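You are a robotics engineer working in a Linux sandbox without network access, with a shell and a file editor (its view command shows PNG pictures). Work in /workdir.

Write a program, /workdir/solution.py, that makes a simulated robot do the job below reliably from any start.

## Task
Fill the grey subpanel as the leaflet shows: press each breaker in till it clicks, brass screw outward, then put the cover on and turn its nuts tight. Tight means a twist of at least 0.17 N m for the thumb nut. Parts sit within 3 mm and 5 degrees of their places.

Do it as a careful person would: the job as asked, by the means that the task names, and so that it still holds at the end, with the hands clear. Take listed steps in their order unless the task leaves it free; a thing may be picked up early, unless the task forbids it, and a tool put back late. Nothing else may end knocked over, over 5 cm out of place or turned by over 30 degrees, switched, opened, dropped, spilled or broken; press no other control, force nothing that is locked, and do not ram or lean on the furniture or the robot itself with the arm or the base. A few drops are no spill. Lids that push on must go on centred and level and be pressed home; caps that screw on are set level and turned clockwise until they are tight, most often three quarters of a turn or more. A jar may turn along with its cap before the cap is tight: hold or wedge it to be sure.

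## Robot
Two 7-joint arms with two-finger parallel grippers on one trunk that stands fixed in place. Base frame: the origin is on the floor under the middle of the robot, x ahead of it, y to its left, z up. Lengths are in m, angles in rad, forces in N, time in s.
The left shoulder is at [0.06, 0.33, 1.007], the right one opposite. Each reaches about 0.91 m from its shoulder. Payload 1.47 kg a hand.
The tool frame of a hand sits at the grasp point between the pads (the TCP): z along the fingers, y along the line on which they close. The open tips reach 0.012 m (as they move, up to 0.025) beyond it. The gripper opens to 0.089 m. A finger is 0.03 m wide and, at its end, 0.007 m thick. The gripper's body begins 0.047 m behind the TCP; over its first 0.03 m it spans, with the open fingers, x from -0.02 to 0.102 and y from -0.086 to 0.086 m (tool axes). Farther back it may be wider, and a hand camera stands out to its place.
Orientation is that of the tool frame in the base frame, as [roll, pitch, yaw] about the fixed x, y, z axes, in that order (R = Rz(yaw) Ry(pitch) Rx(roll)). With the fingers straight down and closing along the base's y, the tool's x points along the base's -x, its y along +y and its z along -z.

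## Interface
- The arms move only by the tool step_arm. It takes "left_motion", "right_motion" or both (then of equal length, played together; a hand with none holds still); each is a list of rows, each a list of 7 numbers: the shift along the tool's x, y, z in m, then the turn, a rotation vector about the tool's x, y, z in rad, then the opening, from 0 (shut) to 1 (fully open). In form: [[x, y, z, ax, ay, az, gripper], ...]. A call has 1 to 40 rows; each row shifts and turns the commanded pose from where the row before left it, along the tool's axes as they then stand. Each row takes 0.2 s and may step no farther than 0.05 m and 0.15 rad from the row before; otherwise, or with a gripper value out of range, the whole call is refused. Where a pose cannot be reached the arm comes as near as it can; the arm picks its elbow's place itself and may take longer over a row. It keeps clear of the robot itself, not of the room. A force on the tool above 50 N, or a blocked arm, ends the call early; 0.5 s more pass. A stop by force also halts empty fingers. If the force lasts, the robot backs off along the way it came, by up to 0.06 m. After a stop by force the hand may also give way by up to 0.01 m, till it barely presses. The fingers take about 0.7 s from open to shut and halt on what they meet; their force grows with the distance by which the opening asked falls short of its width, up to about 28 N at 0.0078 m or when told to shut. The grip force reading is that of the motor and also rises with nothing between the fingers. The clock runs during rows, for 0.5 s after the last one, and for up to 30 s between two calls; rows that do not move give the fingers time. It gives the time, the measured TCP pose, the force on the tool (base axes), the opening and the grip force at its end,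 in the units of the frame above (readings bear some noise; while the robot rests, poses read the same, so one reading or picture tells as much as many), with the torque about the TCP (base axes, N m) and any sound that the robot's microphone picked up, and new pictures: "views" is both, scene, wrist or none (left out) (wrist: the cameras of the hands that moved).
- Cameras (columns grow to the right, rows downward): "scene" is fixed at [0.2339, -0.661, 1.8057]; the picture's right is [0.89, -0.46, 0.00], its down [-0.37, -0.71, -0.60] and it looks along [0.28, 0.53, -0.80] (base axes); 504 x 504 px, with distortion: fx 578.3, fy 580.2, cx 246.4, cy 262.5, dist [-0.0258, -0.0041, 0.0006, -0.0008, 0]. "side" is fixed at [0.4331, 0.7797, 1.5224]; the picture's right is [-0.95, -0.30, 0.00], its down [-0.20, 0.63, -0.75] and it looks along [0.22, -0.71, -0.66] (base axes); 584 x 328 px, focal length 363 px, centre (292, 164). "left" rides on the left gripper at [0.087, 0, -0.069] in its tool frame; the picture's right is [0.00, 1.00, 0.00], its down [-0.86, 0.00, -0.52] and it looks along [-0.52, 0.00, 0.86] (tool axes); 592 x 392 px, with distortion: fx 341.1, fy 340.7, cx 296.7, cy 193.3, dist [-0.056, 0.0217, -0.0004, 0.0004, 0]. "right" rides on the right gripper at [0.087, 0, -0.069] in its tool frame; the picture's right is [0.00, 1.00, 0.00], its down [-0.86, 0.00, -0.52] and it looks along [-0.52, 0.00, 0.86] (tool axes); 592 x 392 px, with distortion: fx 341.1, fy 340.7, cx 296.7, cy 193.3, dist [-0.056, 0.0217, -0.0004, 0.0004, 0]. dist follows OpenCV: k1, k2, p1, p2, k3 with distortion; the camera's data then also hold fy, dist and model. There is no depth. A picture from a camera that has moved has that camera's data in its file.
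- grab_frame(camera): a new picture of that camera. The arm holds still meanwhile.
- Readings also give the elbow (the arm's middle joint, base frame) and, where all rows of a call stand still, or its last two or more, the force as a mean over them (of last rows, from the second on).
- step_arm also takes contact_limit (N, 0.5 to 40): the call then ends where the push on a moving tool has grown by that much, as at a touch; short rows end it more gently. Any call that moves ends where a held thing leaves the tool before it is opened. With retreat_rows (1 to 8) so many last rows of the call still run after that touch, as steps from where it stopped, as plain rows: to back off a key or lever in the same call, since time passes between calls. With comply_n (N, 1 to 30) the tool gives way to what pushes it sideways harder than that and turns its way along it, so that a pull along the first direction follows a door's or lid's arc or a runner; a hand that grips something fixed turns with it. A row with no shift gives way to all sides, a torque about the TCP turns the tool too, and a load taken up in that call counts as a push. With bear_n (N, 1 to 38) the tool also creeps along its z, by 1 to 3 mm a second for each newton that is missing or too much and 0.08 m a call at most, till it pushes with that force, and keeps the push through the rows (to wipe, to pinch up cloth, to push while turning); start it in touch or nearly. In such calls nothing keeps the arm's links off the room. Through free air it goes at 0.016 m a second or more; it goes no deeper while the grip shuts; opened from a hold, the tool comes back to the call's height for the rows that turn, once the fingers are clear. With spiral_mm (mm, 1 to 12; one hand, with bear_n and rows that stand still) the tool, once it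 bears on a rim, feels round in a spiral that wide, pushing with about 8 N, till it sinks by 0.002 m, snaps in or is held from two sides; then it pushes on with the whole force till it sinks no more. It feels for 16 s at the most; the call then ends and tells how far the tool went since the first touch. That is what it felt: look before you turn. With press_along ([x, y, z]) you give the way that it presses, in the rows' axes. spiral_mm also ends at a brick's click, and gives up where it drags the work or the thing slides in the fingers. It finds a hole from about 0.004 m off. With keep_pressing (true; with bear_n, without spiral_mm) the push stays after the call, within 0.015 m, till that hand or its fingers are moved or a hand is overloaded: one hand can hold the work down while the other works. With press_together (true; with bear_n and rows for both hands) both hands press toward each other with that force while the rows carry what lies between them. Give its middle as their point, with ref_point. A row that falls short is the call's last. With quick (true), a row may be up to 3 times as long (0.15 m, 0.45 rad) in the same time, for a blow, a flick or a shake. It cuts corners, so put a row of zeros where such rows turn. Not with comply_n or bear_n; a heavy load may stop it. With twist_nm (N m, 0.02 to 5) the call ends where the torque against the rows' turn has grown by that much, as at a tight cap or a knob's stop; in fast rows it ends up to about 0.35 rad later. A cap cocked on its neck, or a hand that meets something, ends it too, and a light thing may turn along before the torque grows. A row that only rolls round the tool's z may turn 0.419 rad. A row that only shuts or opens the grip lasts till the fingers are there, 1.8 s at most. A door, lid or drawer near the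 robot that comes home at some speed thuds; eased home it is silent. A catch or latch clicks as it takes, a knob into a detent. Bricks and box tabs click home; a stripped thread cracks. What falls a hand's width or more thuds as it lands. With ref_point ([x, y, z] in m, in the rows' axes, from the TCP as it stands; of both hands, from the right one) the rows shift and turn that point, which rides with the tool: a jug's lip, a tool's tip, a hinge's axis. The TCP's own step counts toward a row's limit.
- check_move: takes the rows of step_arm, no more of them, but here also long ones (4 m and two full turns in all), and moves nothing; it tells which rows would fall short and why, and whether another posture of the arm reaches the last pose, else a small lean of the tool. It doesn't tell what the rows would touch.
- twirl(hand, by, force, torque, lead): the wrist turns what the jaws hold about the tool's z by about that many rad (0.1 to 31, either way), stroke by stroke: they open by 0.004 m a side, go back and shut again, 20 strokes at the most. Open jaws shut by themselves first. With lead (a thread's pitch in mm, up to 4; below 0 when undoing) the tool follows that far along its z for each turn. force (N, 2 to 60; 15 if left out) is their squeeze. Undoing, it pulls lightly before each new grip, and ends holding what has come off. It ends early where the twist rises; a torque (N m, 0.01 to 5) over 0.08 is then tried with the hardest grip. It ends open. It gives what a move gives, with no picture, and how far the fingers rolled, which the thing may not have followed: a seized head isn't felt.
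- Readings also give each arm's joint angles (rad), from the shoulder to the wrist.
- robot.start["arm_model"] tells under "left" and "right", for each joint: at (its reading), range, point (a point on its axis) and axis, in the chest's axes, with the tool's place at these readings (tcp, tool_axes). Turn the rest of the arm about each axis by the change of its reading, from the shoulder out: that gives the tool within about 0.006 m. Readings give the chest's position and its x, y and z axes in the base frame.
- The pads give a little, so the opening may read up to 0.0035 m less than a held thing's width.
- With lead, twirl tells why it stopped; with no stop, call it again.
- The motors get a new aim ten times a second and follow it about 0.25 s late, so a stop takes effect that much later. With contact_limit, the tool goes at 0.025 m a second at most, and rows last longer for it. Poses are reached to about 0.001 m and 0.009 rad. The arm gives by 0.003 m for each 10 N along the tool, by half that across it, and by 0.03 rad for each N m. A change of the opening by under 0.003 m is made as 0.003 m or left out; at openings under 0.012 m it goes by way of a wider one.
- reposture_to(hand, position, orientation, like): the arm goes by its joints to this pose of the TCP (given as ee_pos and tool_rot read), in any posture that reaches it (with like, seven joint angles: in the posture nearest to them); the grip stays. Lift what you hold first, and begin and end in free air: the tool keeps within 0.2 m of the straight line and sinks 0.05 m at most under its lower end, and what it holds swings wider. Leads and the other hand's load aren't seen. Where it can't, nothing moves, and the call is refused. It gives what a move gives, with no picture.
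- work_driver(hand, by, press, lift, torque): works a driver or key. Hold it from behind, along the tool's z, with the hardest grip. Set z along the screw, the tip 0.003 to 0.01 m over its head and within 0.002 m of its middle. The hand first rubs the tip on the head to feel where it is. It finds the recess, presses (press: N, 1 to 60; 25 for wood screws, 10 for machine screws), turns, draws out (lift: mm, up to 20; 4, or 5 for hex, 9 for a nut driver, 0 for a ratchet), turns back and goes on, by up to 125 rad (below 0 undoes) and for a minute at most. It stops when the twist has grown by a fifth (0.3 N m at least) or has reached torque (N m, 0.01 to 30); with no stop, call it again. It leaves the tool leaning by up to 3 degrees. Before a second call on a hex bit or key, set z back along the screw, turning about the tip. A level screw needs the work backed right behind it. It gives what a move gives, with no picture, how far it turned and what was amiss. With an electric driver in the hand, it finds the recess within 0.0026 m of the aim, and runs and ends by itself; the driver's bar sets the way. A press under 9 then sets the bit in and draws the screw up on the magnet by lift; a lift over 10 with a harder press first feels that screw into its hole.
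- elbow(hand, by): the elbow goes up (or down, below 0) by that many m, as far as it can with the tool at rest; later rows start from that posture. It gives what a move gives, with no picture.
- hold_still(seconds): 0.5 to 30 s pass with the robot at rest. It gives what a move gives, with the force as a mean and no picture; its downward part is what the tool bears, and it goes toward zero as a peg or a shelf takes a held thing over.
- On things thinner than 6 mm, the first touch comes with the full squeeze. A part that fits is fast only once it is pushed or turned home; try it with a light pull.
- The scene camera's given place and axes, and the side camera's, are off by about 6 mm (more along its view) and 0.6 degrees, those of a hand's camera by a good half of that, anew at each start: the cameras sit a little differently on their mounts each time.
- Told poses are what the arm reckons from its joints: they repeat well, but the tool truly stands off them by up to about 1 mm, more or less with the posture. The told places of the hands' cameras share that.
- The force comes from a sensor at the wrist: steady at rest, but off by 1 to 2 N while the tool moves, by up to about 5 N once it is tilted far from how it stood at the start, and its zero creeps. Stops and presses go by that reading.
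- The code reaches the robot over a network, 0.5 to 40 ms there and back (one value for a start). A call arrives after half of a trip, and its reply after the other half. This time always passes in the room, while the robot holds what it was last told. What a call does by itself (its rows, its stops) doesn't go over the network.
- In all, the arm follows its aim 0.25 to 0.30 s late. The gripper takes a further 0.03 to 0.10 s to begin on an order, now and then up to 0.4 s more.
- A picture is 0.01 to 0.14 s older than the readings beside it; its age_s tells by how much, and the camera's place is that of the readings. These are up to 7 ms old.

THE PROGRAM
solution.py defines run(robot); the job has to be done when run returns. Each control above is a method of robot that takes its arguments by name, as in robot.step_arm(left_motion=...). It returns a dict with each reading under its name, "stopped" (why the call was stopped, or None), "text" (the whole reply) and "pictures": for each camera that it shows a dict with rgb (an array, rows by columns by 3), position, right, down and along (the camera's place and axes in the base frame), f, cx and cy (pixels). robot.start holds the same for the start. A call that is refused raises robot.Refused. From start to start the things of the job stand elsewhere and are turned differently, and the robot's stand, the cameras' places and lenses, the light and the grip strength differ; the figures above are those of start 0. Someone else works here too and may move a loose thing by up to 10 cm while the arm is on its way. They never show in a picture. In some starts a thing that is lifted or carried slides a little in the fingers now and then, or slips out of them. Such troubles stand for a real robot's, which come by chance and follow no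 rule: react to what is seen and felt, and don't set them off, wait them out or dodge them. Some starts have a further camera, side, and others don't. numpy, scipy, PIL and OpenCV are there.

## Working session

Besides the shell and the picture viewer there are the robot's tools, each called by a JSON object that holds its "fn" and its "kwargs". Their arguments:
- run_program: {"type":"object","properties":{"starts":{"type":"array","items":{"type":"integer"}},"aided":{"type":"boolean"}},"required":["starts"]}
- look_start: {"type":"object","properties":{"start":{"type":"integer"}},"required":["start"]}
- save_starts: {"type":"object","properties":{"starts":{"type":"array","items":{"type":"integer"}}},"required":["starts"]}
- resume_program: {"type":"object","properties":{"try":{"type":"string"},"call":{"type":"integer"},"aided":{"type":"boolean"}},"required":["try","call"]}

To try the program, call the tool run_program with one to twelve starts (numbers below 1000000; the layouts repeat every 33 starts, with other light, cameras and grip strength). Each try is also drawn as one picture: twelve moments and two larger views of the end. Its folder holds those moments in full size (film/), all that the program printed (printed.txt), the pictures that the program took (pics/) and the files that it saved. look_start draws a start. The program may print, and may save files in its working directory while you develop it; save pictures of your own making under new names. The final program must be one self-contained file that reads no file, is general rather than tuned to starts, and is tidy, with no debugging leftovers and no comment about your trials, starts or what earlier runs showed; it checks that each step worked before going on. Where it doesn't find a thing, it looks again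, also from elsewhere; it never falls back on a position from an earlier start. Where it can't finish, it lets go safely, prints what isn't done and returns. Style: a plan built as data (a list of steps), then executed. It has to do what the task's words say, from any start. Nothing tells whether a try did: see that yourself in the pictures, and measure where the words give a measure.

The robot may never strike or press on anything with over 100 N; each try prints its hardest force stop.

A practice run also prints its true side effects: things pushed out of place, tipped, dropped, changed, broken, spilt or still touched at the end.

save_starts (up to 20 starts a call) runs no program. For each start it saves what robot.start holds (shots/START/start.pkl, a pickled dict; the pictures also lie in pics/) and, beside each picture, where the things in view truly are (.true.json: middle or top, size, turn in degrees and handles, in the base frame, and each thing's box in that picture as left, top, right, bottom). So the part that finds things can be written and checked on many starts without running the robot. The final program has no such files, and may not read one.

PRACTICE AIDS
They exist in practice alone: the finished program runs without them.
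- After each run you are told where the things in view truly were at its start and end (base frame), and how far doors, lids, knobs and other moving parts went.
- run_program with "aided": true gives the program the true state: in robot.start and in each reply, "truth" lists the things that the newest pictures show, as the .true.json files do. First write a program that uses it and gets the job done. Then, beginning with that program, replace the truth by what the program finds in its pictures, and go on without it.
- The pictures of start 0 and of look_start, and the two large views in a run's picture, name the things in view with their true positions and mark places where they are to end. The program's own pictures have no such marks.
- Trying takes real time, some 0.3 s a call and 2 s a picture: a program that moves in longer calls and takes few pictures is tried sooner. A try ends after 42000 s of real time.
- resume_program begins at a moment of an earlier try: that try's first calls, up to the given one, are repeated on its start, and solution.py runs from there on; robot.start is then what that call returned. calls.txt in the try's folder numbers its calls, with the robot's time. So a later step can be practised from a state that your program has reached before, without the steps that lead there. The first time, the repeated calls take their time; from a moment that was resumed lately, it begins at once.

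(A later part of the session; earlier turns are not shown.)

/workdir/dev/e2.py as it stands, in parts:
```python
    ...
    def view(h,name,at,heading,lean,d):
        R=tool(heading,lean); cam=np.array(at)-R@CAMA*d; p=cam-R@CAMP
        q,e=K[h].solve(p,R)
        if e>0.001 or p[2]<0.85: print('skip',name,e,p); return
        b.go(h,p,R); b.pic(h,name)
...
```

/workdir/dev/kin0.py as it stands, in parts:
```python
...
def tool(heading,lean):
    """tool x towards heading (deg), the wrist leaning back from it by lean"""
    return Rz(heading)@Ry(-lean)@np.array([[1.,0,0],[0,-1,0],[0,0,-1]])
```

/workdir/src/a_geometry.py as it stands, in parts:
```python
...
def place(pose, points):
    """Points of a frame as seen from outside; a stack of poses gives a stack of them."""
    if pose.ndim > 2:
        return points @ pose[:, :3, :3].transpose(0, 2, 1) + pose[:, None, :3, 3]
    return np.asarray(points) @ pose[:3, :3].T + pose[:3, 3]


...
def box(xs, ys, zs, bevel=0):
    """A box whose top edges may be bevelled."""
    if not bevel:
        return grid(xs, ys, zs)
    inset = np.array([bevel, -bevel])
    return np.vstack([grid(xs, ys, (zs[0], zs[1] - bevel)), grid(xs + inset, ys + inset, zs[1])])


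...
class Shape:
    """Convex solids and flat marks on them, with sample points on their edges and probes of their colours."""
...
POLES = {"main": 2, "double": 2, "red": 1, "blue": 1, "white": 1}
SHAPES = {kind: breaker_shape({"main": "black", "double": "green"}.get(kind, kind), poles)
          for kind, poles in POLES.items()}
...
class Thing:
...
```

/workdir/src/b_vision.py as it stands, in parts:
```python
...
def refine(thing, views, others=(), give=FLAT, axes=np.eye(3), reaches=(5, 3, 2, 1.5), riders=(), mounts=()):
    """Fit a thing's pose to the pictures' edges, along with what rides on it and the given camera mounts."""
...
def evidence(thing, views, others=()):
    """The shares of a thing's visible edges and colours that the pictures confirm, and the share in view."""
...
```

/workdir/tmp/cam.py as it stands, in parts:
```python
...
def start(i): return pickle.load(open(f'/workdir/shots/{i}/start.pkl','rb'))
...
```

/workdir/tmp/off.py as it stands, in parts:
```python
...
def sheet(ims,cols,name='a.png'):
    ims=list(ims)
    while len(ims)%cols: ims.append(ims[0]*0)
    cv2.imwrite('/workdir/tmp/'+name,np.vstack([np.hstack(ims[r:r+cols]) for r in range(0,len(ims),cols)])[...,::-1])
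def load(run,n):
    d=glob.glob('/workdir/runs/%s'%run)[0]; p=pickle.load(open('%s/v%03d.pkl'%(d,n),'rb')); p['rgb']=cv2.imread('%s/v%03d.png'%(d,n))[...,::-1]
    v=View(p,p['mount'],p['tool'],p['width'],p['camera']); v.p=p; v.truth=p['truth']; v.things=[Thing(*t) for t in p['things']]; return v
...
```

```bash
cd /workdir && grep -n "STEP put the cover" runs/020_start202/log.txt; awk '/STEP put the cover/{f=1} f' runs/020_start202/log.txt | cut -c1-175 | head -120
```

```text
493:  924 c807 STEP put the cover on real 1339
  924 c807 STEP put the cover on real 1339
  924 c808  HOP cover [770.5 301.1 767. ] tilt 0 left final c3.9 w12/32 lean 25>25 wind -97>-70 slack 9>26
  934 c811   touch free [ 1.7 -0.2 -0.8] F [-0.3  0.4 -0.1] 
  934 c812   v127 follow flat cover ok [-1.3  0.1 -1.7  0.2  0.1  0.4] e0.81 c0.90 s0.34  truth[0.8 0.8 1.7] tilt 0
  938 c814   touch free [-0.7 -0.2 -0. ] F [-0.6  0.4  0. ] 
  944 c818   v128 follow hand cover ok [ 0.1 -0.4  0.4 -0.3  0.1  0.2] e0.76 c0.83 s0.21  truth[0.2 1.2 1.9] tilt 0
  944 c818   v128 panel [-0.1 -0.  -1.4  0.1  0.1  0. ] e0.00
  952 c826   touch free [-0.1 -0.2 -0.2] F [-0.7  0.4 -4.6] seat[-0.1 -0.2 21.8 -0.1  0.   0.2]
  952 c827   v129 follow hand cover ok [-0.3 -0.1  0.2  0.1  0.1 -0. ] e0.76 c0.81 s0.21  truth[0.5 0.3 1.3] tilt 0
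  952 c827   v129 panel [-0.7 -0.9 -1.4  0.1 -0.  -0. ] e0.00
  960 c835   touch HIT [ 1.  -0.5  5.8] F [-0.7 -0.1 -2.3] seat[ 1.  -0.7 -0.1 -0.3 -0.1  0.1]
  960 c835   let go seat [ 1.  -0.7 -0.1 -0.3 -0.1  0.1] F [-0.7 -0.1 -2.3]
  962 c838   v130 panel [-0.4 -0.4 -1.5  0.2  0.  -0. ] e0.00
  962 c838   v130 follow free cover ok [-0.1  0.4 -0.5  0.4  0.3 -0.2] e0.90 c0.81 s0.18 seat[ 0.5 -0.7 -0.5  0.1  0.2 -0.1] truth[-0.1  0.2  0.9] tilt 0
  962 c838 STEP turn nut 1 tight real 1385
  962 c839  HOP nut [554.2   2.6 747.7] tilt 0 left final c0.6 w22/36 lean 25>25 wind 8>-6 slack 232>95
  970 c841   touch free [-0.2  0.7  0.6] F [ 0.  -0.1 -0.1] 
  970 c842   v131 follow flat nut ok [-0.7 -0.7  0.1  0.  -0.  22.8] e0.88 c0.42 s0.29  truth[ 0.5  1.1 -0.9] tilt 0
  970 c842   v131 follow flat nut ok [-0.1 -1.3 -0.1  0.  -0.  -2.2] e0.90 c0.61 s0.29  truth[-13.5  51.7  -0.2] tilt 0
  975 c845   touch free [-0.5  0.2  0.5] F [-0.2 -0.1  0.2] 
  980 c849   v132 follow hand nut ok [ 0.  -0.3  0.8 -2.1 -2.1 -0. ] e0.78 c0.38 s0.20  truth[ 0.4  0.7 -0.7] tilt 0
  980 c849   v132 panel [-1.1 -1.2 -0.8  0.1 -0.  -0.2] e0.97
  988 c857   touch free [ 1.8  3.7 -0.2] F [-0.4  0.2 -0.5] seat[  1.9   3.5  14.8  -0.3   0.5 166. ]
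  988 c858   v133 follow hand nut ok [-2.   1.8 -2.9 12.2 12.6 -0. ] e0.86 c0.39 s0.21  truth[ 2.3 -0.2  2.2] tilt 3
  988 c858   v133 panel [-1.  -1.7  1.   0.2 -0.  -0.1] e0.97
  991 c860   touch HIT [ 0.2 -0.9 16.8] F [-0.1  0.1  0. ] seat[ -0.4  -0.1  10.5   2.   -1.6 166. ]
  992 c862   v134 follow hand nut ok [-0.3 -0.3 -0.7  0.4  0.4  0. ] e0.68 c0.36 s0.21  truth[ 2.7 -0.1  2.9] tilt 12
  992 c862   v134 panel [-1.8 -2.   2.4 -0.2 -0.1 -0.1] e1.00
  995 c865   touch HIT [ 0.1  0.6 13.7] F [-0.7  0.9  0.2] seat[  0.1   0.7   7.6   0.   -0.3 165.9]
  995 c865   let go seat [  0.1   0.7   7.6   0.   -0.3 165.9] F [-0.7  0.9  0.2]
  996 c866    ! thud 
  997 c868   v135 panel [-1.7 -1.   1.2 -0.1 -0.2 -0. ] e1.00
  997 c868   v135 follow free nut FAILED [0. 0. 0. 0. 0. 0.] e0.16 c0.14 s0.24 seat[ -0.1  -0.1   9.1   0.1  -0.1 165.8] truth[-56.3 217.1 -77.1] tilt 0
  997 c868   forget nut [ 618.3 -141.1  824.1] truth[-56.3 217.1 -77.1] tilt 0
turn nut 1 tight: the nut does not sit on its seat
  997 c868  RECOVER 1 v135
  999 c869    ! thud, thud, thud, thud 
 1008 c874    REPOSTURE None
 1009 c876   v138 follow flat nut ok [ -0.2   1.8   0.   -0.   -0.  -35.6] e0.84 c0.73 s0.36  
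 1009 c876   found nut [630.5 -60.8 825. ] tilt 86 trust 0.71 
 1009 c876  recovered; missing {}
 1009 c877  HOP nut [567.5 -48.7 747.2] tilt 0 left stage [546. -70.] tilt 0 c22.6 w22/36 lean 25>25 wind 14>15 slack 190>194
 1031 c879   touch free [-0.   1.   0.4] F [-0.2  0.3 -0.2] 
 1031 c880   v139 follow flat nut ok [  0.8   0.6   0.3   0.    0.  -43.1] e0.90 c0.45 s0.29  
 1031 c880   v139 follow flat nut ok [ 0.5 -0.8  0.1 -0.  -0.  -3. ] e0.96 c0.63 s0.29  
 1031 c880   v139 follow flat nut FAILED [0. 0. 0. 0. 0. 0.] e0.26 c0.76 s0.32  
 1031 c880   forget nut [630.5 -60.8 825. ] 
 1035 c882   touch free [-0.6  0.2 -0.4] F [-0.1  0.1  0. ] 
 1039 c886   v140 follow hand nut ok [ 0.8 -0.4  1.7 -1.8 -3.3 -0. ] e0.92 c0.36 s0.21  
 1046 c888   touch HIT [ 1.7 -0.9  8.3] F [-0.2  0.5  0.2] seat[-70.4  70.2 -65.1  -0.3  -0.3  32.4]
 1046 c888   let go seat [-70.4  70.2 -65.1  -0.3  -0.3  32.4] F [-0.2  0.5  0.2]
 1048 c891   v141 follow flat nut ok [ 0.7 -1.1  0.1 -0.   0.  -1.4] e0.90 c0.73 s0.29  
 1048 c892  HOP nut [546.7 -71.1 747.5] tilt 0 left final c0.6 w22/36 lean 25>25 wind 13>-5 slack 193>97
 1054 c894   touch free [-0.3  0.1  0.1] F [ 0.   0.3 -0.1] 
 1054 c895   v142 follow flat nut ok [ -0.1   0.3   0.    0.    0.  -20.4] e0.75 c0.46 s0.29  
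 1057 c896   touch free [-0.3 -0.3 -0.1] F [ 0.   0.2 -0.2] 
 1062 c900   v143 follow hand nut ok [ 1.1 -1.2  2.5 -2.4 -2.4  0. ] e0.89 c0.32 s0.19  
 1062 c900   v143 panel [-0.4 -0.6  0.6 -0.  -0.1 -0.2] e0.91
 1068 c906   touch free [ 0.7 -0.3 -0.5] F [-0.2  0.3 -0.4] seat[ 0.8 -0.1 14.5  0.3 -0.2 15. ]
 1068 c907   v144 follow hand nut ok [-0.2  0.1 -0.2  3.3  3.4  0. ] e0.83 c0.31 s0.19  
 1068 c907   v144 panel [-0.5 -0.6  0.5  0.  -0.  -0.1] e0.69
 1072 c911   touch HIT [ 0.8 -0.  13.2] F [0.2 0.2 0.4] seat[ 0.8  0.   7.1  0.1  0.1 15.1]
 1072 c911   let go seat [ 0.8  0.   7.1  0.1  0.1 15.1] F [0.2 0.2 0.4]
 1074 c914   v145 panel [-0.3 -0.4  0.5 -0.  -0.1 -0.2] e0.91
 1074 c914   v145 follow free nut ok [ -1.7   2.1  -5.8   5.7   4.3 -31.9] e0.92 c0.60 s0.28 seat[ -1.2   2.6   1.4   6.3   3.6 -16.8] 
 1083 c917   v146 panel [-0.8  0.6  0.8  0.1 -0.   0.1] e1.00
 1089 c919   touch free [ 0.  -0.7 -0.2] F [ 0.4 -0.8 -0.2] 
 1100 c923   stroke 200 False
 1111 c928   stroke 200 False
 1122 c932   stroke 200 False
 1134 c937   stroke 200 False
 1145 c942   stroke 200 False
 1155 c946   stroke 200 False
 1167 c951   stroke 200 False
 1177 c955   stroke 200 False
 1188 c960   stroke 200 False
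 1199 c964   stroke 200 False
 1206 c967    twist stop stopped in row 22 (right hand): the torque grew by the amount asked; the commanded pose is M [0.05, -0.05, -0.14] F [2.5 0.7 0.5]
 1209 c969   stroke 167 True
 1212 c972    twist stop stopped in row 3 (right hand): the torque grew by the amount asked; the commanded pose is  M [0.16, 0.03, -0.15] F [ 0.3 -1.3  0.5]
 1214 c974   stroke 17 True
 1215 c976   v147 panel [ 0.5  0.1  1.1  0.2 -0.1  0.2] e0.74
 1215 c976   v147 follow level nut ok [ -1.1   1.7   3.2  -0.   -0.  -15. ] e0.88 c0.96 s0.29 seat[ -1.1   1.7   3.2  -0.   -0.1 -15. ] 
 1215 c976   forget nut [ 619.  -138.6  815.5] 
turn nut 1 tight: the nut is not down tight
 1215 c976  RECOVER 2 v147
 1226 c982   v150 follow flat nut ok [ 0.9 -1.2 -0.  -0.  -0.   0.7] e0.98 c0.90 s0.36  
 1226 c982   found nut [ 619.3 -139.7  818.1] tilt 3 trust 0.97 
 1226 c982   found nut [626.5 -47.  882.9] tilt 89 trust 0.87 
 1226 c982  recovered; missing {}
 1243 c984   v151 panel [-0.1 -0.3  1.  -0.  -0.3  0.1] e0.00
 1248 c986   touch free [-0.2 -0.5  0.1] F [ 0.2 -0.7  0.4] 
 1251 c988    twist stop stopped in row 5 (right hand): the torque grew by the amount asked; the commanded pose is  M [0.11, 0.27, -0.11] F [ 0.3 -1.1  1.2]
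 1253 c990   stroke 25 True
 1256 c993    twist stop stopped in row 2 (right hand): the torque grew by the amount asked; the commanded pose is  M [0.17, 0.03, -0.02] F [-0.3 -0.3  1.2]
 1258 c995   stroke 0 True
 1259 c997   v152 panel [ 0.2  0.   1.6  0.1 -0.   0.1] e0.90
 1259 c997   v152 follow level nut ok [-0.7  1.4  5.7 -0.  -0.  -0.7] e0.96 c0.83 s0.29 seat[-0.7  1.4  5.7 -0.  -0.  -0.7] 
 1259 c997   forget nut [ 619.1 -138.8  818.6] 
turn nut 1 tight: the nut is not down tight
 1259 c997  RECOVER 3 v152
 1269 c1003   found nut [ 619.5 -140.4  812.3] tilt 3 trust 0.94 
 1290 c1020   v163 follow flat nut FAILED [0. 0. 0. 0. 0. 0.] e0.14 c0.42 s0.59  
 1290 c1020   forget nut [626.5 -47.  882.9] 
 1290 c1020  recovered; missing {'nut': 1}
 1316 c1023   v164 panel [-0.7  0.7  0.8  0.1 -0.1  0.1] e1.00
 1322 c1025   touch free [ 0.9 -0.8  0.2] F [ 0.4 -0.5  0.2] 
 1325 c1028    twist stop stopped in row 2 (right hand): the torque grew by the amount asked; the commanded pose is  M [0.1, 0.0, -0.1] F [-0.6 -1.6  0.9]
 1327 c1030   stroke 0 True
 1330 c1032    twist stop stopped in row 5 (right hand): the torque grew by the amount asked; the commanded pose is  M [0.13, 0.09, 0.01] F [-0.6 -2.3  1.4]
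 1332 c1034   stroke 25 True
 1333 c1036   v165 panel [ 0.3 -0.2  0.9  0.2 -0.1  0.2] e0.73
 1333 c1036   v165 follow level nut ok [-0.7  0.5  1.1  0.   0.   0.8] e0.92 c0.96 s0.29 seat[-0.6  0.5  1.1  0.   0.   0.8] 
 1333 c1036 STEP turn nut 2 tight real 1820
 1333 c1037  HOP nut [561.6  75.9 747.3] tilt 0 left final c0.6 w22/36 lean 25>25 wind -18>-9 slack 260>221
 1344 c1040   touch free [-0.7  0.1 -0.8] F [ 0.1  0.5 -0.1] 
 1344 c1041   v166 follow flat nut ok [ 0.1  0.2  0.1  0.   0.  -5.7] e0.90 c0.52 s0.29  
 1348 c1043   touch free [ 0.1 -1.   0.1] F [ 0.4  0.  -0.2] 
 1353 c1047   v167 follow hand nut ok [ 0.9 -0.6  2.9 -1.5 -2.6 -0. ] e0.83 c0.34 s0.19  
 1353 c1047   v167 panel [ 0.4 -0.1 -0.   0.1 -0.1  0.1] e0.82
```

```bash
cd /workdir/tmp && cat > q8.py <<'E'
from off import *
ims=[]
for n in (128,130,132,133,144,145):
    v=load('020_start202',n); ims.append(cv2.resize(v.rgb.astype(np.uint8),None,fx=1.2,fy=1.2,interpolation=cv2.INTER_CUBIC))
sheet(ims,2)
E
python q8.py
```

```text
(no output)
```

View /workdir/tmp/a.png

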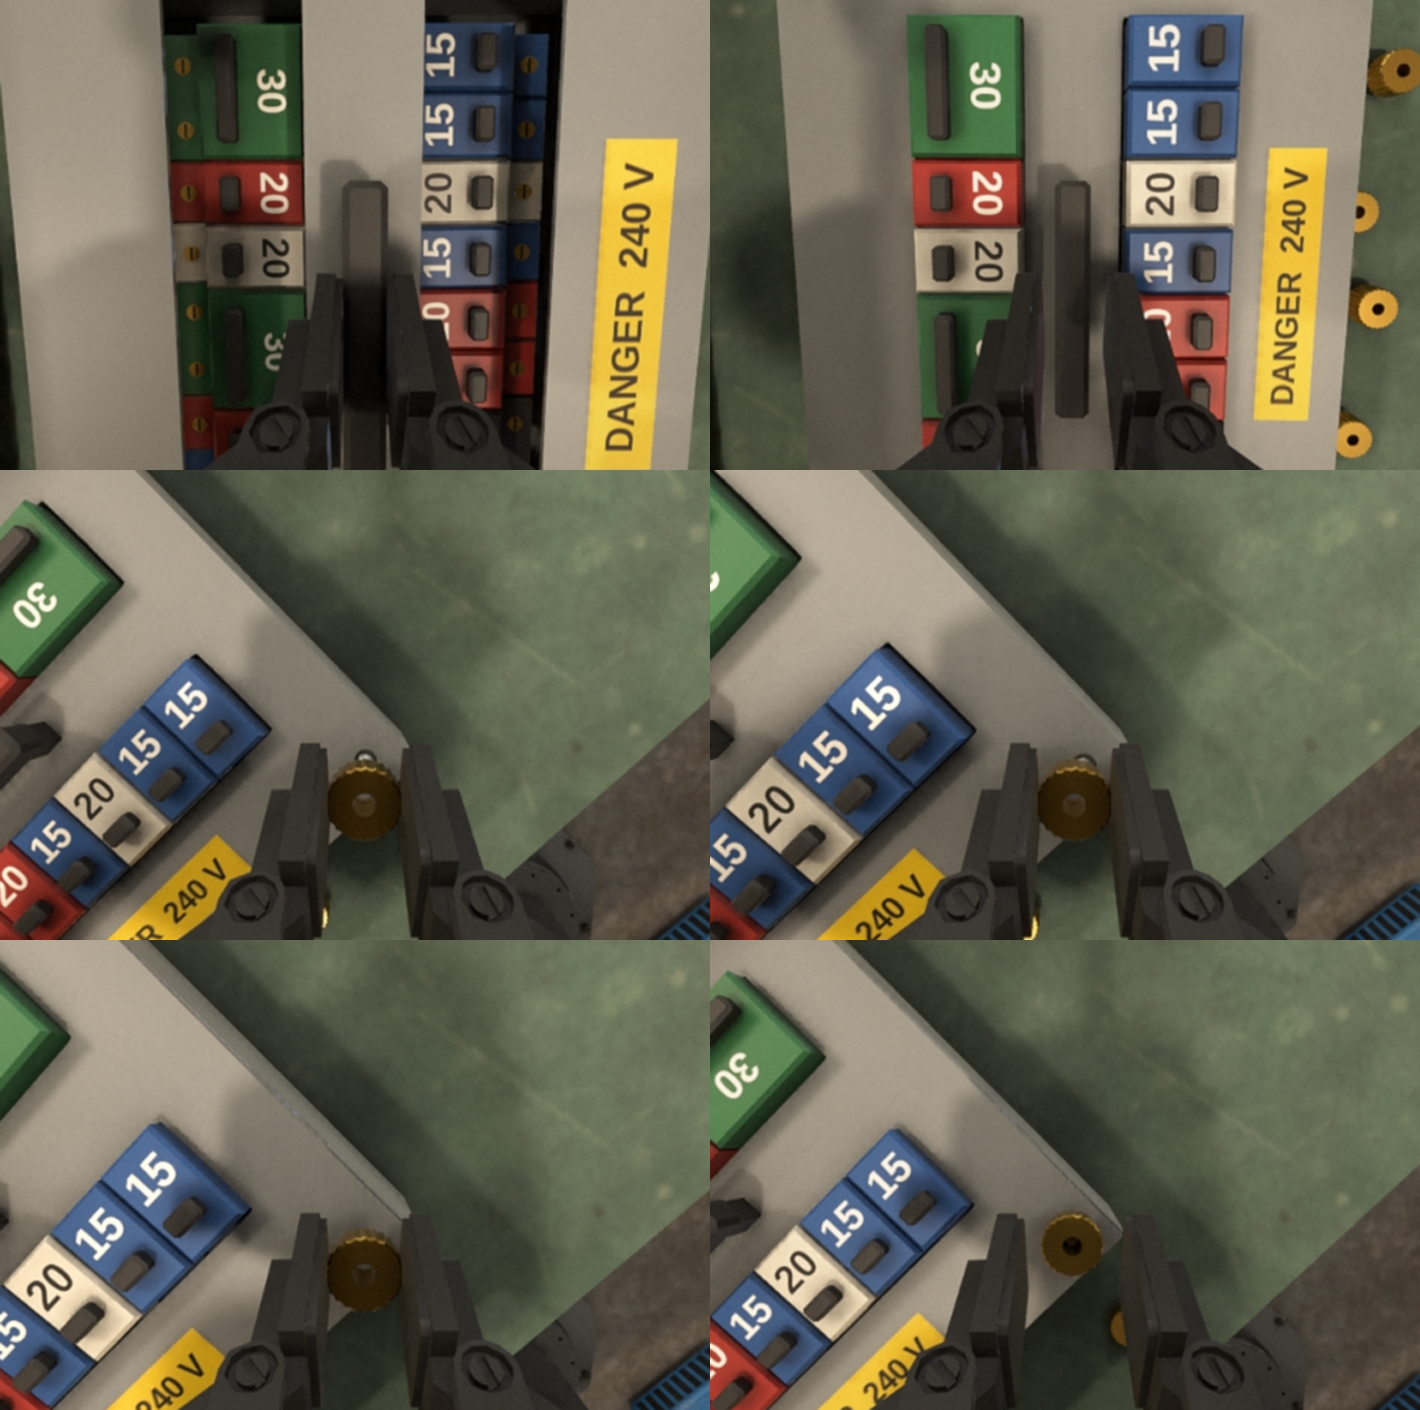

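```bash
cd /workdir && for s in 200 201 202 203; do echo == $s; grep -E "^[a-z]|!.*(thud|left the|blocked)|REPOSTURE|END" runs/020_start$s/log.txt | cut -c1-150 | head -40; grep -c HOP runs/020_start$s/log.txt; done; cat runs/020_start203/printed.txt | tail -5
```

```text
== 200
  140 c65    !  stopped in row 8 (left hand): the held thing left the tool; the commanded pose is now the measured one
press the main breaker into slot 1 of the near row: the main slipped from the fingers
press the main breaker into slot 1 of the near row: the main did not stay where it was put
press the main breaker into slot 1 of the near row: no main is to be seen
  369 c169    !  stopped in row 1 (right hand): the arm was blocked; the commanded pose is now the measured one
press the main breaker into slot 1 of the near row: the breaker did not click
  395 c189    !  stopped in row 1 (right hand): the arm was blocked; the commanded pose is now the measured one
press the main breaker into slot 1 of the near row: the breaker did not click
  465 c256    !  stopped in row 1 (right hand): the arm was blocked; the commanded pose is now the measured one
press the main breaker into slot 1 of the near row: the breaker did not click
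press the main breaker into slot 1 of the near row: the left arm fell short
  518 c289    REPOSTURE None
  532 c302    !  stopped in row 1 (left hand): the arm was blocked; the commanded pose is now the measured one
press the main breaker into slot 1 of the near row: the breaker did not click
  555 c321    !  stopped in row 1 (left hand): the arm was blocked; the commanded pose is now the measured one
press the main breaker into slot 1 of the near row: the breaker did not click
  605 c358    !  stopped in row 1 (right hand): the arm was blocked; the commanded pose is now the measured one
press the main breaker into slot 1 of the near row: the breaker did not click
  611 c361 END ['press the main breaker into slot 1 of the near row', 'press the double breaker into slot 3 of the far row', 'press the double breaker
5
== 201
press the main breaker into slot 1 of the near row: things do not lie as they did
  265 c177    !  stopped in row 11 (left hand): the held thing left the tool; the commanded pose is now the measured one
press the double breaker into slot 7 of the far row: the double slipped from the fingers
press the double breaker into slot 7 of the far row: the double will not come to hand
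  618 c363    !  stopped in row 4 (right hand): the held thing left the tool; the commanded pose is now the measured one
press the double breaker into slot 7 of the far row: the nut slipped from the fingers
press the double breaker into slot 7 of the far row: things do not lie as they did
  782 c461    !  stopped in row 6 (left hand): the held thing left the tool; the commanded pose is now the measured one
press the double breaker into slot 7 of the far row: the nut slipped from the fingers
press the double breaker into slot 7 of the far row: things do not lie as they did
press the double breaker into slot 7 of the far row: things do not lie as they did
press the double breaker into slot 7 of the far row: things do not lie as they did
press the double breaker into slot 7 of the far row: the fingers met something
press the double breaker into slot 7 of the far row: the fingers met something
  948 c560 END ['press the double breaker into slot 7 of the far row', 'press the red breaker into slot 2 of the far row', 'press the red breaker into
27
== 202
  996 c866    ! thud 
turn nut 1 tight: the nut does not sit on its seat
  999 c869    ! thud, thud, thud, thud 
 1008 c874    REPOSTURE None
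turn nut 1 tight: the nut is not down tight
turn nut 1 tight: the nut is not down tight
turn nut 4 tight: no nut is to be seen
turn nut 4 tight: the hand met something
turn nut 4 tight: things do not lie as they did
turn nut 4 tight: things do not lie as they did
turn nut 4 tight: things do not lie as they did
turn nut 4 tight: no nut is to be seen
turn nut 4 tight: the right arm fell short
turn nut 4 tight: the right arm fell short
turn nut 4 tight: the right arm fell short
 1910 c1372    REPOSTURE None
turn nut 4 tight: things do not lie as they did
 1963 c1401 END ['turn nut 4 tight'] real 2509
34
== 203
press the blue breaker into slot 7 of the near row: the blue does not go down onto its seat
press the blue breaker into slot 8 of the near row: the blue does not sit on its seat
turn nut 1 tight: the nut does not sit on its seat
 1081 c892    REPOSTURE None
turn nut 1 tight: the nut does not sit on its seat
turn nut 1 tight: the nut is not down tight
turn nut 1 tight: the fingers have no room to put the nut down
turn nut 3 tight: the nut does not sit on its seat
 1606 c1207    REPOSTURE None
turn nut 3 tight: the nut is not down tight
turn nut 3 tight: things do not lie as they did
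turn nut 3 tight: the nut is not down tight
turn nut 3 tight: the fingers did not close on the nut
turn nut 3 tight: the fingers did not close on the nut
turn nut 3 tight: the fingers did not close on the nut
 2420 c1640    !  stopped in row 5 (right hand): the held thing left the tool; the commanded pose is now the measured one
turn nut 3 tight: the nut slipped from the fingers
turn nut 3 tight: the nut does not sit on its seat
turn nut 3 tight: there is no way to take the nut
 2489 c1688 END ['turn nut 3 tight', 'turn nut 4 tight'] real 3204
34
undone 2
```

```bash
cd /workdir && for s in 201 202 203; do echo == $s; grep -E "follow hand" runs/020_start$s/log.txt | awk '{gsub(/[\[\]]/," "); if ($8*$8+$10*$10>4 || $11*$11+$12*$12>4) print}' | cut -c1-150; done; python - <<'E'
import pickle,numpy as np
p=pickle.load(open('/workdir/shots/0/start.pkl','rb'))
print(p.keys()); 
for h in ('left','right'):
    m=p['arm_model'][h]; print(h, m if h=='left' else '')
E
```

```text
== 201
  181 c105   v30 follow hand double ok  -2.1  0.2 -4.8 -0.   7.9 -0.1  e0.62 c0.94 s0.37  truth  1.  -0.7 -0.4  tilt 2
  205 c132   v35 follow hand double ok   3.1 -0.3  0.2  0.  -7.4  0.1  e0.79 c0.81 s0.37  truth -1.1 -1.2  0.1  tilt 7
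  310 c192   v46 follow hand nut ok  -0.6  0.2  1.   2.7  9.3  0.   e0.82 c0.57 s0.22  truth -0.3 -1.4 -1.1  tilt 0
  335 c207   v49 follow hand nut ok  -0.9  0.5 -0.8  2.8 11.  -0.   e0.83 c0.44 s0.20  truth -0.4 -0.8 -0.1  tilt 0
  360 c221   v52 follow hand nut ok   0.7  0.2 -1.7 -1.4 -3.8 -0.   e0.82 c0.49 s0.21  truth -0.7 -0.6  0.8  tilt 0
  391 c237   v55 follow hand nut ok   0.6  0.4  3.2  1.3 -1.7 -0.   e0.89 c0.73 s0.21  truth -0.4 -0.7 -3.   tilt 0
  421 c254   v58 follow hand nut ok  -0.1  0.4 -1.  -1.2 -3.6 -0.   e0.87 c0.45 s0.21  truth -1.5 -0.7  0.3  tilt 0
  452 c270   v61 follow hand nut ok   0.8  0.5  0.9  1.8 -2.1 -0.   e0.81 c0.72 s0.20  truth -0.4 -0.1 -2.   tilt 0
  484 c289   v67 follow hand nut ok  -1.9 -1.6 -3.  -8.  11.2 -0.   e0.84 c0.80 s0.21  truth 2.8 1.8 3.4  tilt 0
  509 c303   v70 follow hand nut ok   0.5 -0.4  2.1  1.  -2.8  0.   e0.87 c0.55 s0.21  truth -0.5  0.5 -1.9  tilt 2
  539 c319   v73 follow hand nut ok   1.3 -0.2  2.2  1.5  2.9 -0.   e0.86 c0.41 s0.21  truth -2.4 -0.3 -2.5  tilt 0
  569 c335   v76 follow hand nut ok   1.1  0.8  3.1 -1.4  1.3 -0.   e0.77 c0.74 s0.19  truth -0.6 -0.4 -2.9  tilt 0
  594 c350   v79 follow hand nut ok  -3.3 -0.5 -4.8 -0.6 13.  -0.1  e0.82 c0.51 s0.22  truth 3.2 1.  4.9  tilt 0
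  673 c402   v94 follow hand nut ok   -9.4  -4.3 -42.6  10.3 -25.2   0.   e0.65 c0.69 s0.31  truth  9.7  4.3 43.2  tilt 4
  706 c422   v97 follow hand nut ok   1.  -0.1 -0.5 -1.5 -3.1  0.   e0.75 c0.49 s0.20  truth -1.8 -1.2 -0.3  tilt 0
  729 c435   v100 follow hand nut ok  0.7 0.4 1.3 0.5 3.  0.   e0.92 c0.42 s0.21  truth -2.2 -1.5 -1.9  tilt 1
== 202
  980 c849   v132 follow hand nut ok   0.  -0.3  0.8 -2.1 -2.1 -0.   e0.78 c0.38 s0.20  truth  0.4  0.7 -0.7  tilt 0
  988 c858   v133 follow hand nut ok  -2.   1.8 -2.9 12.2 12.6 -0.   e0.86 c0.39 s0.21  truth  2.3 -0.2  2.2  tilt 3
 1039 c886   v140 follow hand nut ok   0.8 -0.4  1.7 -1.8 -3.3 -0.   e0.92 c0.36 s0.21  
 1062 c900   v143 follow hand nut ok   1.1 -1.2  2.5 -2.4 -2.4  0.   e0.89 c0.32 s0.19  
 1068 c907   v144 follow hand nut ok  -0.2  0.1 -0.2  3.3  3.4  0.   e0.83 c0.31 s0.19  
 1353 c1047   v167 follow hand nut ok   0.9 -0.6  2.9 -1.5 -2.6 -0.   e0.83 c0.34 s0.19  
 1518 c1129   v173 follow hand nut ok  -0.1  0.3 -1.4  1.8 -3.2  0.   e0.81 c0.45 s0.21  
== 203
  485 c352   v66 follow hand red ok  -0.3  0.1 -6.9  0.   3.6 -0.   e0.94 c0.86 s0.24  truth -0.8 -1.6 -1.2  tilt 4
  591 c440   v80 follow hand blue ok   3.   0.5 -5.7 -0.1 -6.3  0.1  e0.68 c0.91 s0.33  truth -2.3 -0.8  5.5  tilt 0
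  599 c449   v81 follow hand blue ok  -0.9  0.5  5.4 -0.   5.7 -0.1  e0.73 c0.95 s0.23  truth -0.8 -2.   0.   tilt 6
  637 c481   v87 follow hand blue ok  -0.9  0.9 -0.4 -0.   2.1 -0.4  e0.77 c0.88 s0.26  truth  0.6 -2.1  0.9  tilt 2
  764 c613   v108 follow hand blue ok   1.4  0.1  1.8  0.  -2.   0.1  e0.92 c0.76 s0.25  truth  0.1 -1.9 -1.4  tilt 2
  849 c698   v119 follow hand blue ok  -0.9  0.  -1.3 -0.   3.5 -0.1  e0.92 c0.89 s0.24  truth  0.2 -1.5 -1.7  tilt 3
  883 c725   v126 follow hand blue ok  -0.5  0.7 -4.2 -2.1 -0.2 -0.1  e0.97 c0.87 s0.38  truth  0.7 -0.5 -1.6  tilt 2
  928 c759   v132 follow hand white ok   0.9  1.5 -3.1 -0.2  2.2 -0.2  e0.91 c0.84 s0.23  truth -0.  -1.5 -1.   tilt 3
  966 c793   v138 follow hand white ok   0.1  1.1 -2.8 -0.1 -1.4 -0.   e0.84 c0.80 s0.27  truth -0.4 -1.4 -1.8  tilt 1
 1055 c869   v148 follow hand nut ok  -2.6  2.2 -5.9  6.7  6.8  0.1  e0.72 c0.67 s0.22  truth -74.5 146.5 -94.8  tilt 0
 1100 c904   v155 follow hand nut ok  -2.   1.9 -5.2  7.9  7.9  0.   e0.76 c0.63 s0.23  truth  2.4 -0.2  3.8  tilt 1
 1139 c951   v162 follow hand nut ok  -0.1 -0.5 -1.2 -1.1 -2.9 -0.   e0.84 c0.59 s0.21  truth  12.5 -21.  -94.   tilt 117
 1343 c1060   v179 follow hand nut ok   1.6 -2.5  6.1 10.7  9.   0.1  e0.73 c0.64 s0.21  truth -1.6  4.2 -7.8  tilt 1
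 1346 c1062   v180 follow hand nut ok   -1.1   0.5  -7.5  -9.  -11.5  -0.   e0.75 c0.69 s0.20  truth  0.1  1.6 -1.5  tilt 14
 1408 c1100   v188 follow hand nut ok  -0.2  1.2  2.6  1.9 -1.9  0.   e0.80 c0.69 s0.19  truth -0.  -1.5 -1.7  tilt 1
 1584 c1185   v194 follow hand nut ok   -7.7  -1.5 -23.2   5.3 -30.2   0.2  e0.53 c0.55 s0.31  truth 23.1  3.7 27.6  tilt 113
 2442 c1656   v247 follow hand nut ok    3.5   0.7 -20.5  -3.5  13.1  -0.   e0.79 c0.61 s0.27  truth -1.5 -1.6 22.7  tilt 90
dict_keys(['stopped', 'text', 'clock', 'left_ee_pos', 'left_tool_rot', 'left_wrist_force', 'left_moment', 'left_grip_width', 'left_grasp_force', 'left_joint angles', 'left_elbow', 'right_ee_pos', 'right_tool_rot', 'right_wrist_force', 'right_moment', 'right_grip_width', 'right_grasp_force', 'right_joint angles', 'right_elbow', 'chest position', 'chest axes', 'pictures', 'arm_model'])
left {'at': [1.09868, -0.4386, -0.41417, 2.03348, -0.17209, 1.51477, -2.41257], 'range': [[-3.05433, 3.05433], [-2.02458, 2.05949], [-3.05433, 3.05433], [-0.05236, 3.15905], [-3.05433, 3.05433], [-1.65806, 3.10669], [-3.05433, 3.05433]], 'point': [[0.06, 0.33, 0.0], [0.06, 0.33, 0.0], [0.0034, 0.4408, 0.2653], [0.042, 0.4117, 0.2857], [0.3089, 0.1908, 0.3427], [0.3089, 0.1908, 0.3427], [0.3656, 0.1401, 0.2457]], 'axis': [[0.0, 0.0, -1.0], [0.8906, 0.4547, 0.0], [0.1931, -0.3783, -0.9053], [0.6496, 0.7408, -0.1709], [-0.7442, 0.6656, 0.0562], [0.6667, 0.7454, 0.0], [0.0001, -0.0001, 1.0]], 'slides': [False, False, False, False, False, False, False], 'tcp': [0.3656, 0.1401, 0.0959], 'tool_axes': [[-1.0, 0.0007, 0.0001], [0.0007, 1.0, 0.0001], [-0.0001, 0.0001, -1.0]]}
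right 
```

```bash
cd /workdir && tail -9 runs/021_start200/log.txt | cut -c1-200; grep -E "^ *[0-9]+ c[0-9]+ +F" runs/021_start200/log.txt | sed -n 1,40p | cut -c1-170; python -c "import mujoco" ; nproc; free -g; cat dev/kin0.py
```

```text
  387 c56      F [ 1.6 -0.8  0.5] lag [ 0.3 -0.1 -1.9] z 927.6 q [ 43.  47. -34.  76.  21.  32.  11.] 
Traceback (most recent call last):
  File "solution.py", line 1636, in run
    job = Job(Spy(robot)); D['job'] = job; plan = globals().get('prepare', lambda j: PLAN)(job)
                                                  ~~~~~~~~~~~~~~~~~~~~~~~~~~~~~~~~~~~~~~~~^^^^^
  File "solution.py", line 1669, in prepare
    g = a.robot.grab_frame(camera='right'); out.append((g['clock'], *g['pictures']['right']['position'])); time.sleep(0.08)
                                                        ~^^^^^^^^^
KeyError: 'clock'
  363 c40      F [ 1.6 -0.5  0.5] lag [-0.5  0.9  0.5] z 869.0 q [ 48.  46. -35.  88.  25.  26.   9.] 
  364 c42      F [ 1.8 -0.1  0.7] lag [-0.   0.2  0.5] z 856.0 q [ 48.  47. -34.  88.  25.  25.   9.] 
  365 c43      F [2.1 0.  0.9] lag [0. 0. 0.] z 842.1 q [ 47.  48. -33.  88.  25.  23.   8.] stopped in row 4 (right hand): the force on the tool changed by as much as wa
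  366 c44      F [ 2.6 -0.5  5.7] lag [0.7 0.1 4.9] z 842.0 q [ 47.  48. -33.  88.  25.  23.   8.] 
  367 c45      F [ 2.7 -0.7 10.7] lag [1.3 0.5 9.9] z 842.0 q [ 47.  48. -33.  89.  26.  22.   8.] 
  368 c46      F [-1.1 -1.6 16.9] lag [ 2.   0.8 14.9] z 842.0 q [ 47.  48. -33.  89.  26.  22.   8.] 
  369 c47      F [-1.5 -1.8 22.1] lag [ 3.2  1.3 19.7] z 841.8 q [ 47.  48. -33.  89.  26.  21.   8.] 
  369 c48      F [-0.4 -0.8 26.5] lag [ 4.5  1.8 24.7] z 841.8 q [ 47.  48. -32.  90.  26.  20.   8.] 
  370 c49      F [-1.1 -0.9 31.3] lag [ 5.8  2.3 29.7] z 841.8 q [ 47.  47. -32.  90.  26.  19.   8.] 
  371 c50      F [-1.1 -0.6 36.6] lag [ 7.2  2.9 34.8] z 841.9 q [ 47.  47. -32.  91.  26.  19.   8.] 
  372 c51      F [0.7 0.  3.2] lag [0. 0. 0.] z 842.1 q [ 47.  47. -32.  91.  26.  18.   8.] stopped in row 1 (right hand): the arm was blocked; the commanded pose is now
  373 c52      F [ 1.9 -0.3  0.8] lag [ 0.1 -0.7 -1. ] z 851.1 q [ 47.  47. -33.  88.  24.  24.   9.] 
  376 c53      F [-3.9 -1.7  9.7] lag [ 6.7 -0.4 -6.3] z 845.8 q [ 46.  49. -33.  86.  24.  24.   9.] 
  385 c54      F [2.4 0.4 2. ] lag [0. 0. 0.] z 849.5 q [ 42.  53. -31.  78.  24.  23.   9.] stopped in row 40 (right hand): the arm was blocked; the commanded pose is no
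  386 c55      F [ 2.1 -0.1  2.9] lag [-0.2 -0.1  0. ] z 849.5 q [ 42.  53. -31.  78.  24.  23.   9.] 
  387 c56      F [ 1.6 -0.8  0.5] lag [ 0.3 -0.1 -1.9] z 927.6 q [ 43.  47. -34.  76.  21.  32.  11.] 
2
               total        used        free      shared  buff/cache   available
Mem:               3           0           3           0           0           3
Swap:              0           0           0
class Kin:
    def __init__(s,robot_start,h):
        m=robot_start['arm_model'][h]
        C=np.array(robot_start['chest axes']).T; c=np.array(robot_start['chest position'])
        s.at=np.array(m['at']); s.lo,s.hi=np.array(m['range']).T
        s.pt=np.array(m['point'])@C.T+c; ax=np.array(m['axis'])@C.T; s.ax=ax/np.linalg.norm(ax,axis=1)[:,None]
        s.tcp=C@np.array(m['tcp'])+c; u,_,vt=np.linalg.svd(C@np.array(m['tool_axes']).T); s.R0=u@vt
        s.h=h
    def fk(s,q):
        Rs=Rot.from_rotvec(s.ax*(np.asarray(q)-s.at)[:,None]).as_matrix()
        R=np.eye(3); t=np.zeros(3); P=np.zeros((7,3)); A=np.zeros((7,3))
        for i in range(7):
            P[i]=R@s.pt[i]+t; A[i]=R@s.ax[i]
            t=t+R@(s.pt[i]-Rs[i]@s.pt[i]); R=R@Rs[i]
        return R@s.tcp+t,R@s.R0,P,A
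    def ik(s,p,R,q0,rest=None,it=60):
        q=np.array(q0,float)
        for k in range(it):
            p1,R1,P,A=s.fk(q)
            e=np.r_[p-p1,0.3*Rot.from_matrix(R@R1.T).as_rotvec()]
            J=np.vstack([np.cross(A,p1-P).T,0.3*A.T])
            Ji=J.T@np.linalg.inv(J@J.T+1e-4*np.eye(6))
            dq=Ji@e
            if k<it-15:
                g=np.zeros(7); g[2]=-q[2]*0.3
                dq+=(np.eye(7)-np.linalg.pinv(J)@J)@g
            dq*=min(1,0.4/max(np.abs(dq).max(),1e-9))
            q=np.clip(q+dq,s.lo+0.03,s.hi-0.03); q[3]=max(q[3],0.4)
        p1,R1,_,_=s.fk(q)
        return q,np.linalg.norm(p1-p)+0.3*Rot.from_matrix(R@R1.T).magnitude()
    def solve(s,p,R):
        best=None
        sg=1 if s.h=='right' else -1
        az=np.arctan2(p[1]-s.pt[0][1],p[0]-s.pt[0][0]); ax=np.arctan2(R[1,0],R[0,0])
        q7=(az-ax+np.pi)%(2*np.pi)-np.pi
        q,e=s.ik(p,R,[sg*az,0.6,0,1.3,0,1.2,np.clip(sg*q7,-2.9,2.9)])
        return q,e
def tool(heading,lean):
    """tool x towards heading (deg), the wrist leaning back from it by lean"""
    return Rz(heading)@Ry(-lean)@np.array([[1.,0,0],[0,-1,0],[0,0,-1]])
```

```bash
cd /workdir/tmp && cat > t20.py <<'E'
from off import *
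import copy
SHAPES['pads']=Shape([box((-14.3,15.7),s*np.array([44.4,51.4]),(-18,11)) for s in (-1,1)],step=1.5)
def centring(view,tool):
    bare=copy.copy(view); bare.clear=np.ones_like(view.clear)
    pads=refine(Thing('pads',tool),[bare],(),np.array([.002,.005,.002,1e-4,1e-4,1e-4]),tool[:3,:3],reaches=(8,6,4,3,2))
    return (inv(tool)@pads.pose)[:3,3]*1e3
for s in (201,202,203):
    run='020_start%d'%s; M={}
    for n in range(19,130):
        try: v=load(run,n)
        except Exception: break
        h=[t for t in v.things if t.held and t.kind in POLES]
        M.setdefault(v.camera,dict(m=v.mount,y=[]))
        if h:
            t=h[0]; T=v.p['tool']; g=Thing(t.kind,t.pose); refine(g,[v],[o for o in v.things if o is not t],np.array([.01,.003,.01,.03,.2,.004]),T[:3,:3])
            if evidence(g,[v])[0]>.8: M[v.camera]['y'].append((place(inv(T)@g.pose,[0,0,.057])[1]*1e3, np.degrees((inv(T)@g.pose)[1,2])))
    for cam,r in (('left',range(1,10)),('right',range(10,19))):
        out=[]
        for n in r:
            v=load(run,n); v.mount=M[cam]['m'] if cam in M else v.mount; out.append(centring(v,v.p['tool']))
        out=np.array(out); y=np.array(M[cam]['y']) if cam in M and M[cam]['y'] else np.zeros((1,2))
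        print(s,cam,'pads y',out[:,1],'med',np.median(out,0),'hand y',np.median(y,0),y.std(0))
E
python t20.py
```

```text
201 left pads y [-0.57 -0.27 -0.46 -0.36 -0.4  -0.13 -0.55 -0.14 -0.77] med [ 0.53 -0.4  -0.42] hand y [-0.34 -0.22] [0.13 0.09]
201 right pads y [ 0.4   0.72  0.8   0.53 -0.04 -0.27  0.76  0.73  0.44] med [-0.08  0.53 -1.29] hand y [0. 0.] [0. 0.]
202 left pads y [-0.05 -0.13 -0.31 -0.12  0.3   0.54  0.12 -0.28  0.1 ] med [ 0.19 -0.05 -0.53] hand y [-0.04 -0.02] [0.2  0.19]
202 right pads y [-0.34 -0.61 -0.04 -0.54 -0.2  -0.2  -0.21 -0.69 -0.2 ] med [-0.51 -0.21 -0.13] hand y [-0.48 -0.26] [0.21 0.38]
203 left pads y [0.37 0.56 0.21 0.52 0.99 0.54 0.31 0.33 0.79] med [ 0.6   0.52 -0.47] hand y [0.41 0.03] [0.18 0.2 ]
203 right pads y [-1.44 -1.15 -1.2  -1.42 -1.08 -0.25 -0.5  -1.37 -1.08] med [ 1.04 -1.15 -1.43] hand y [-1.22 -0.42] [0.29 0.39]
```

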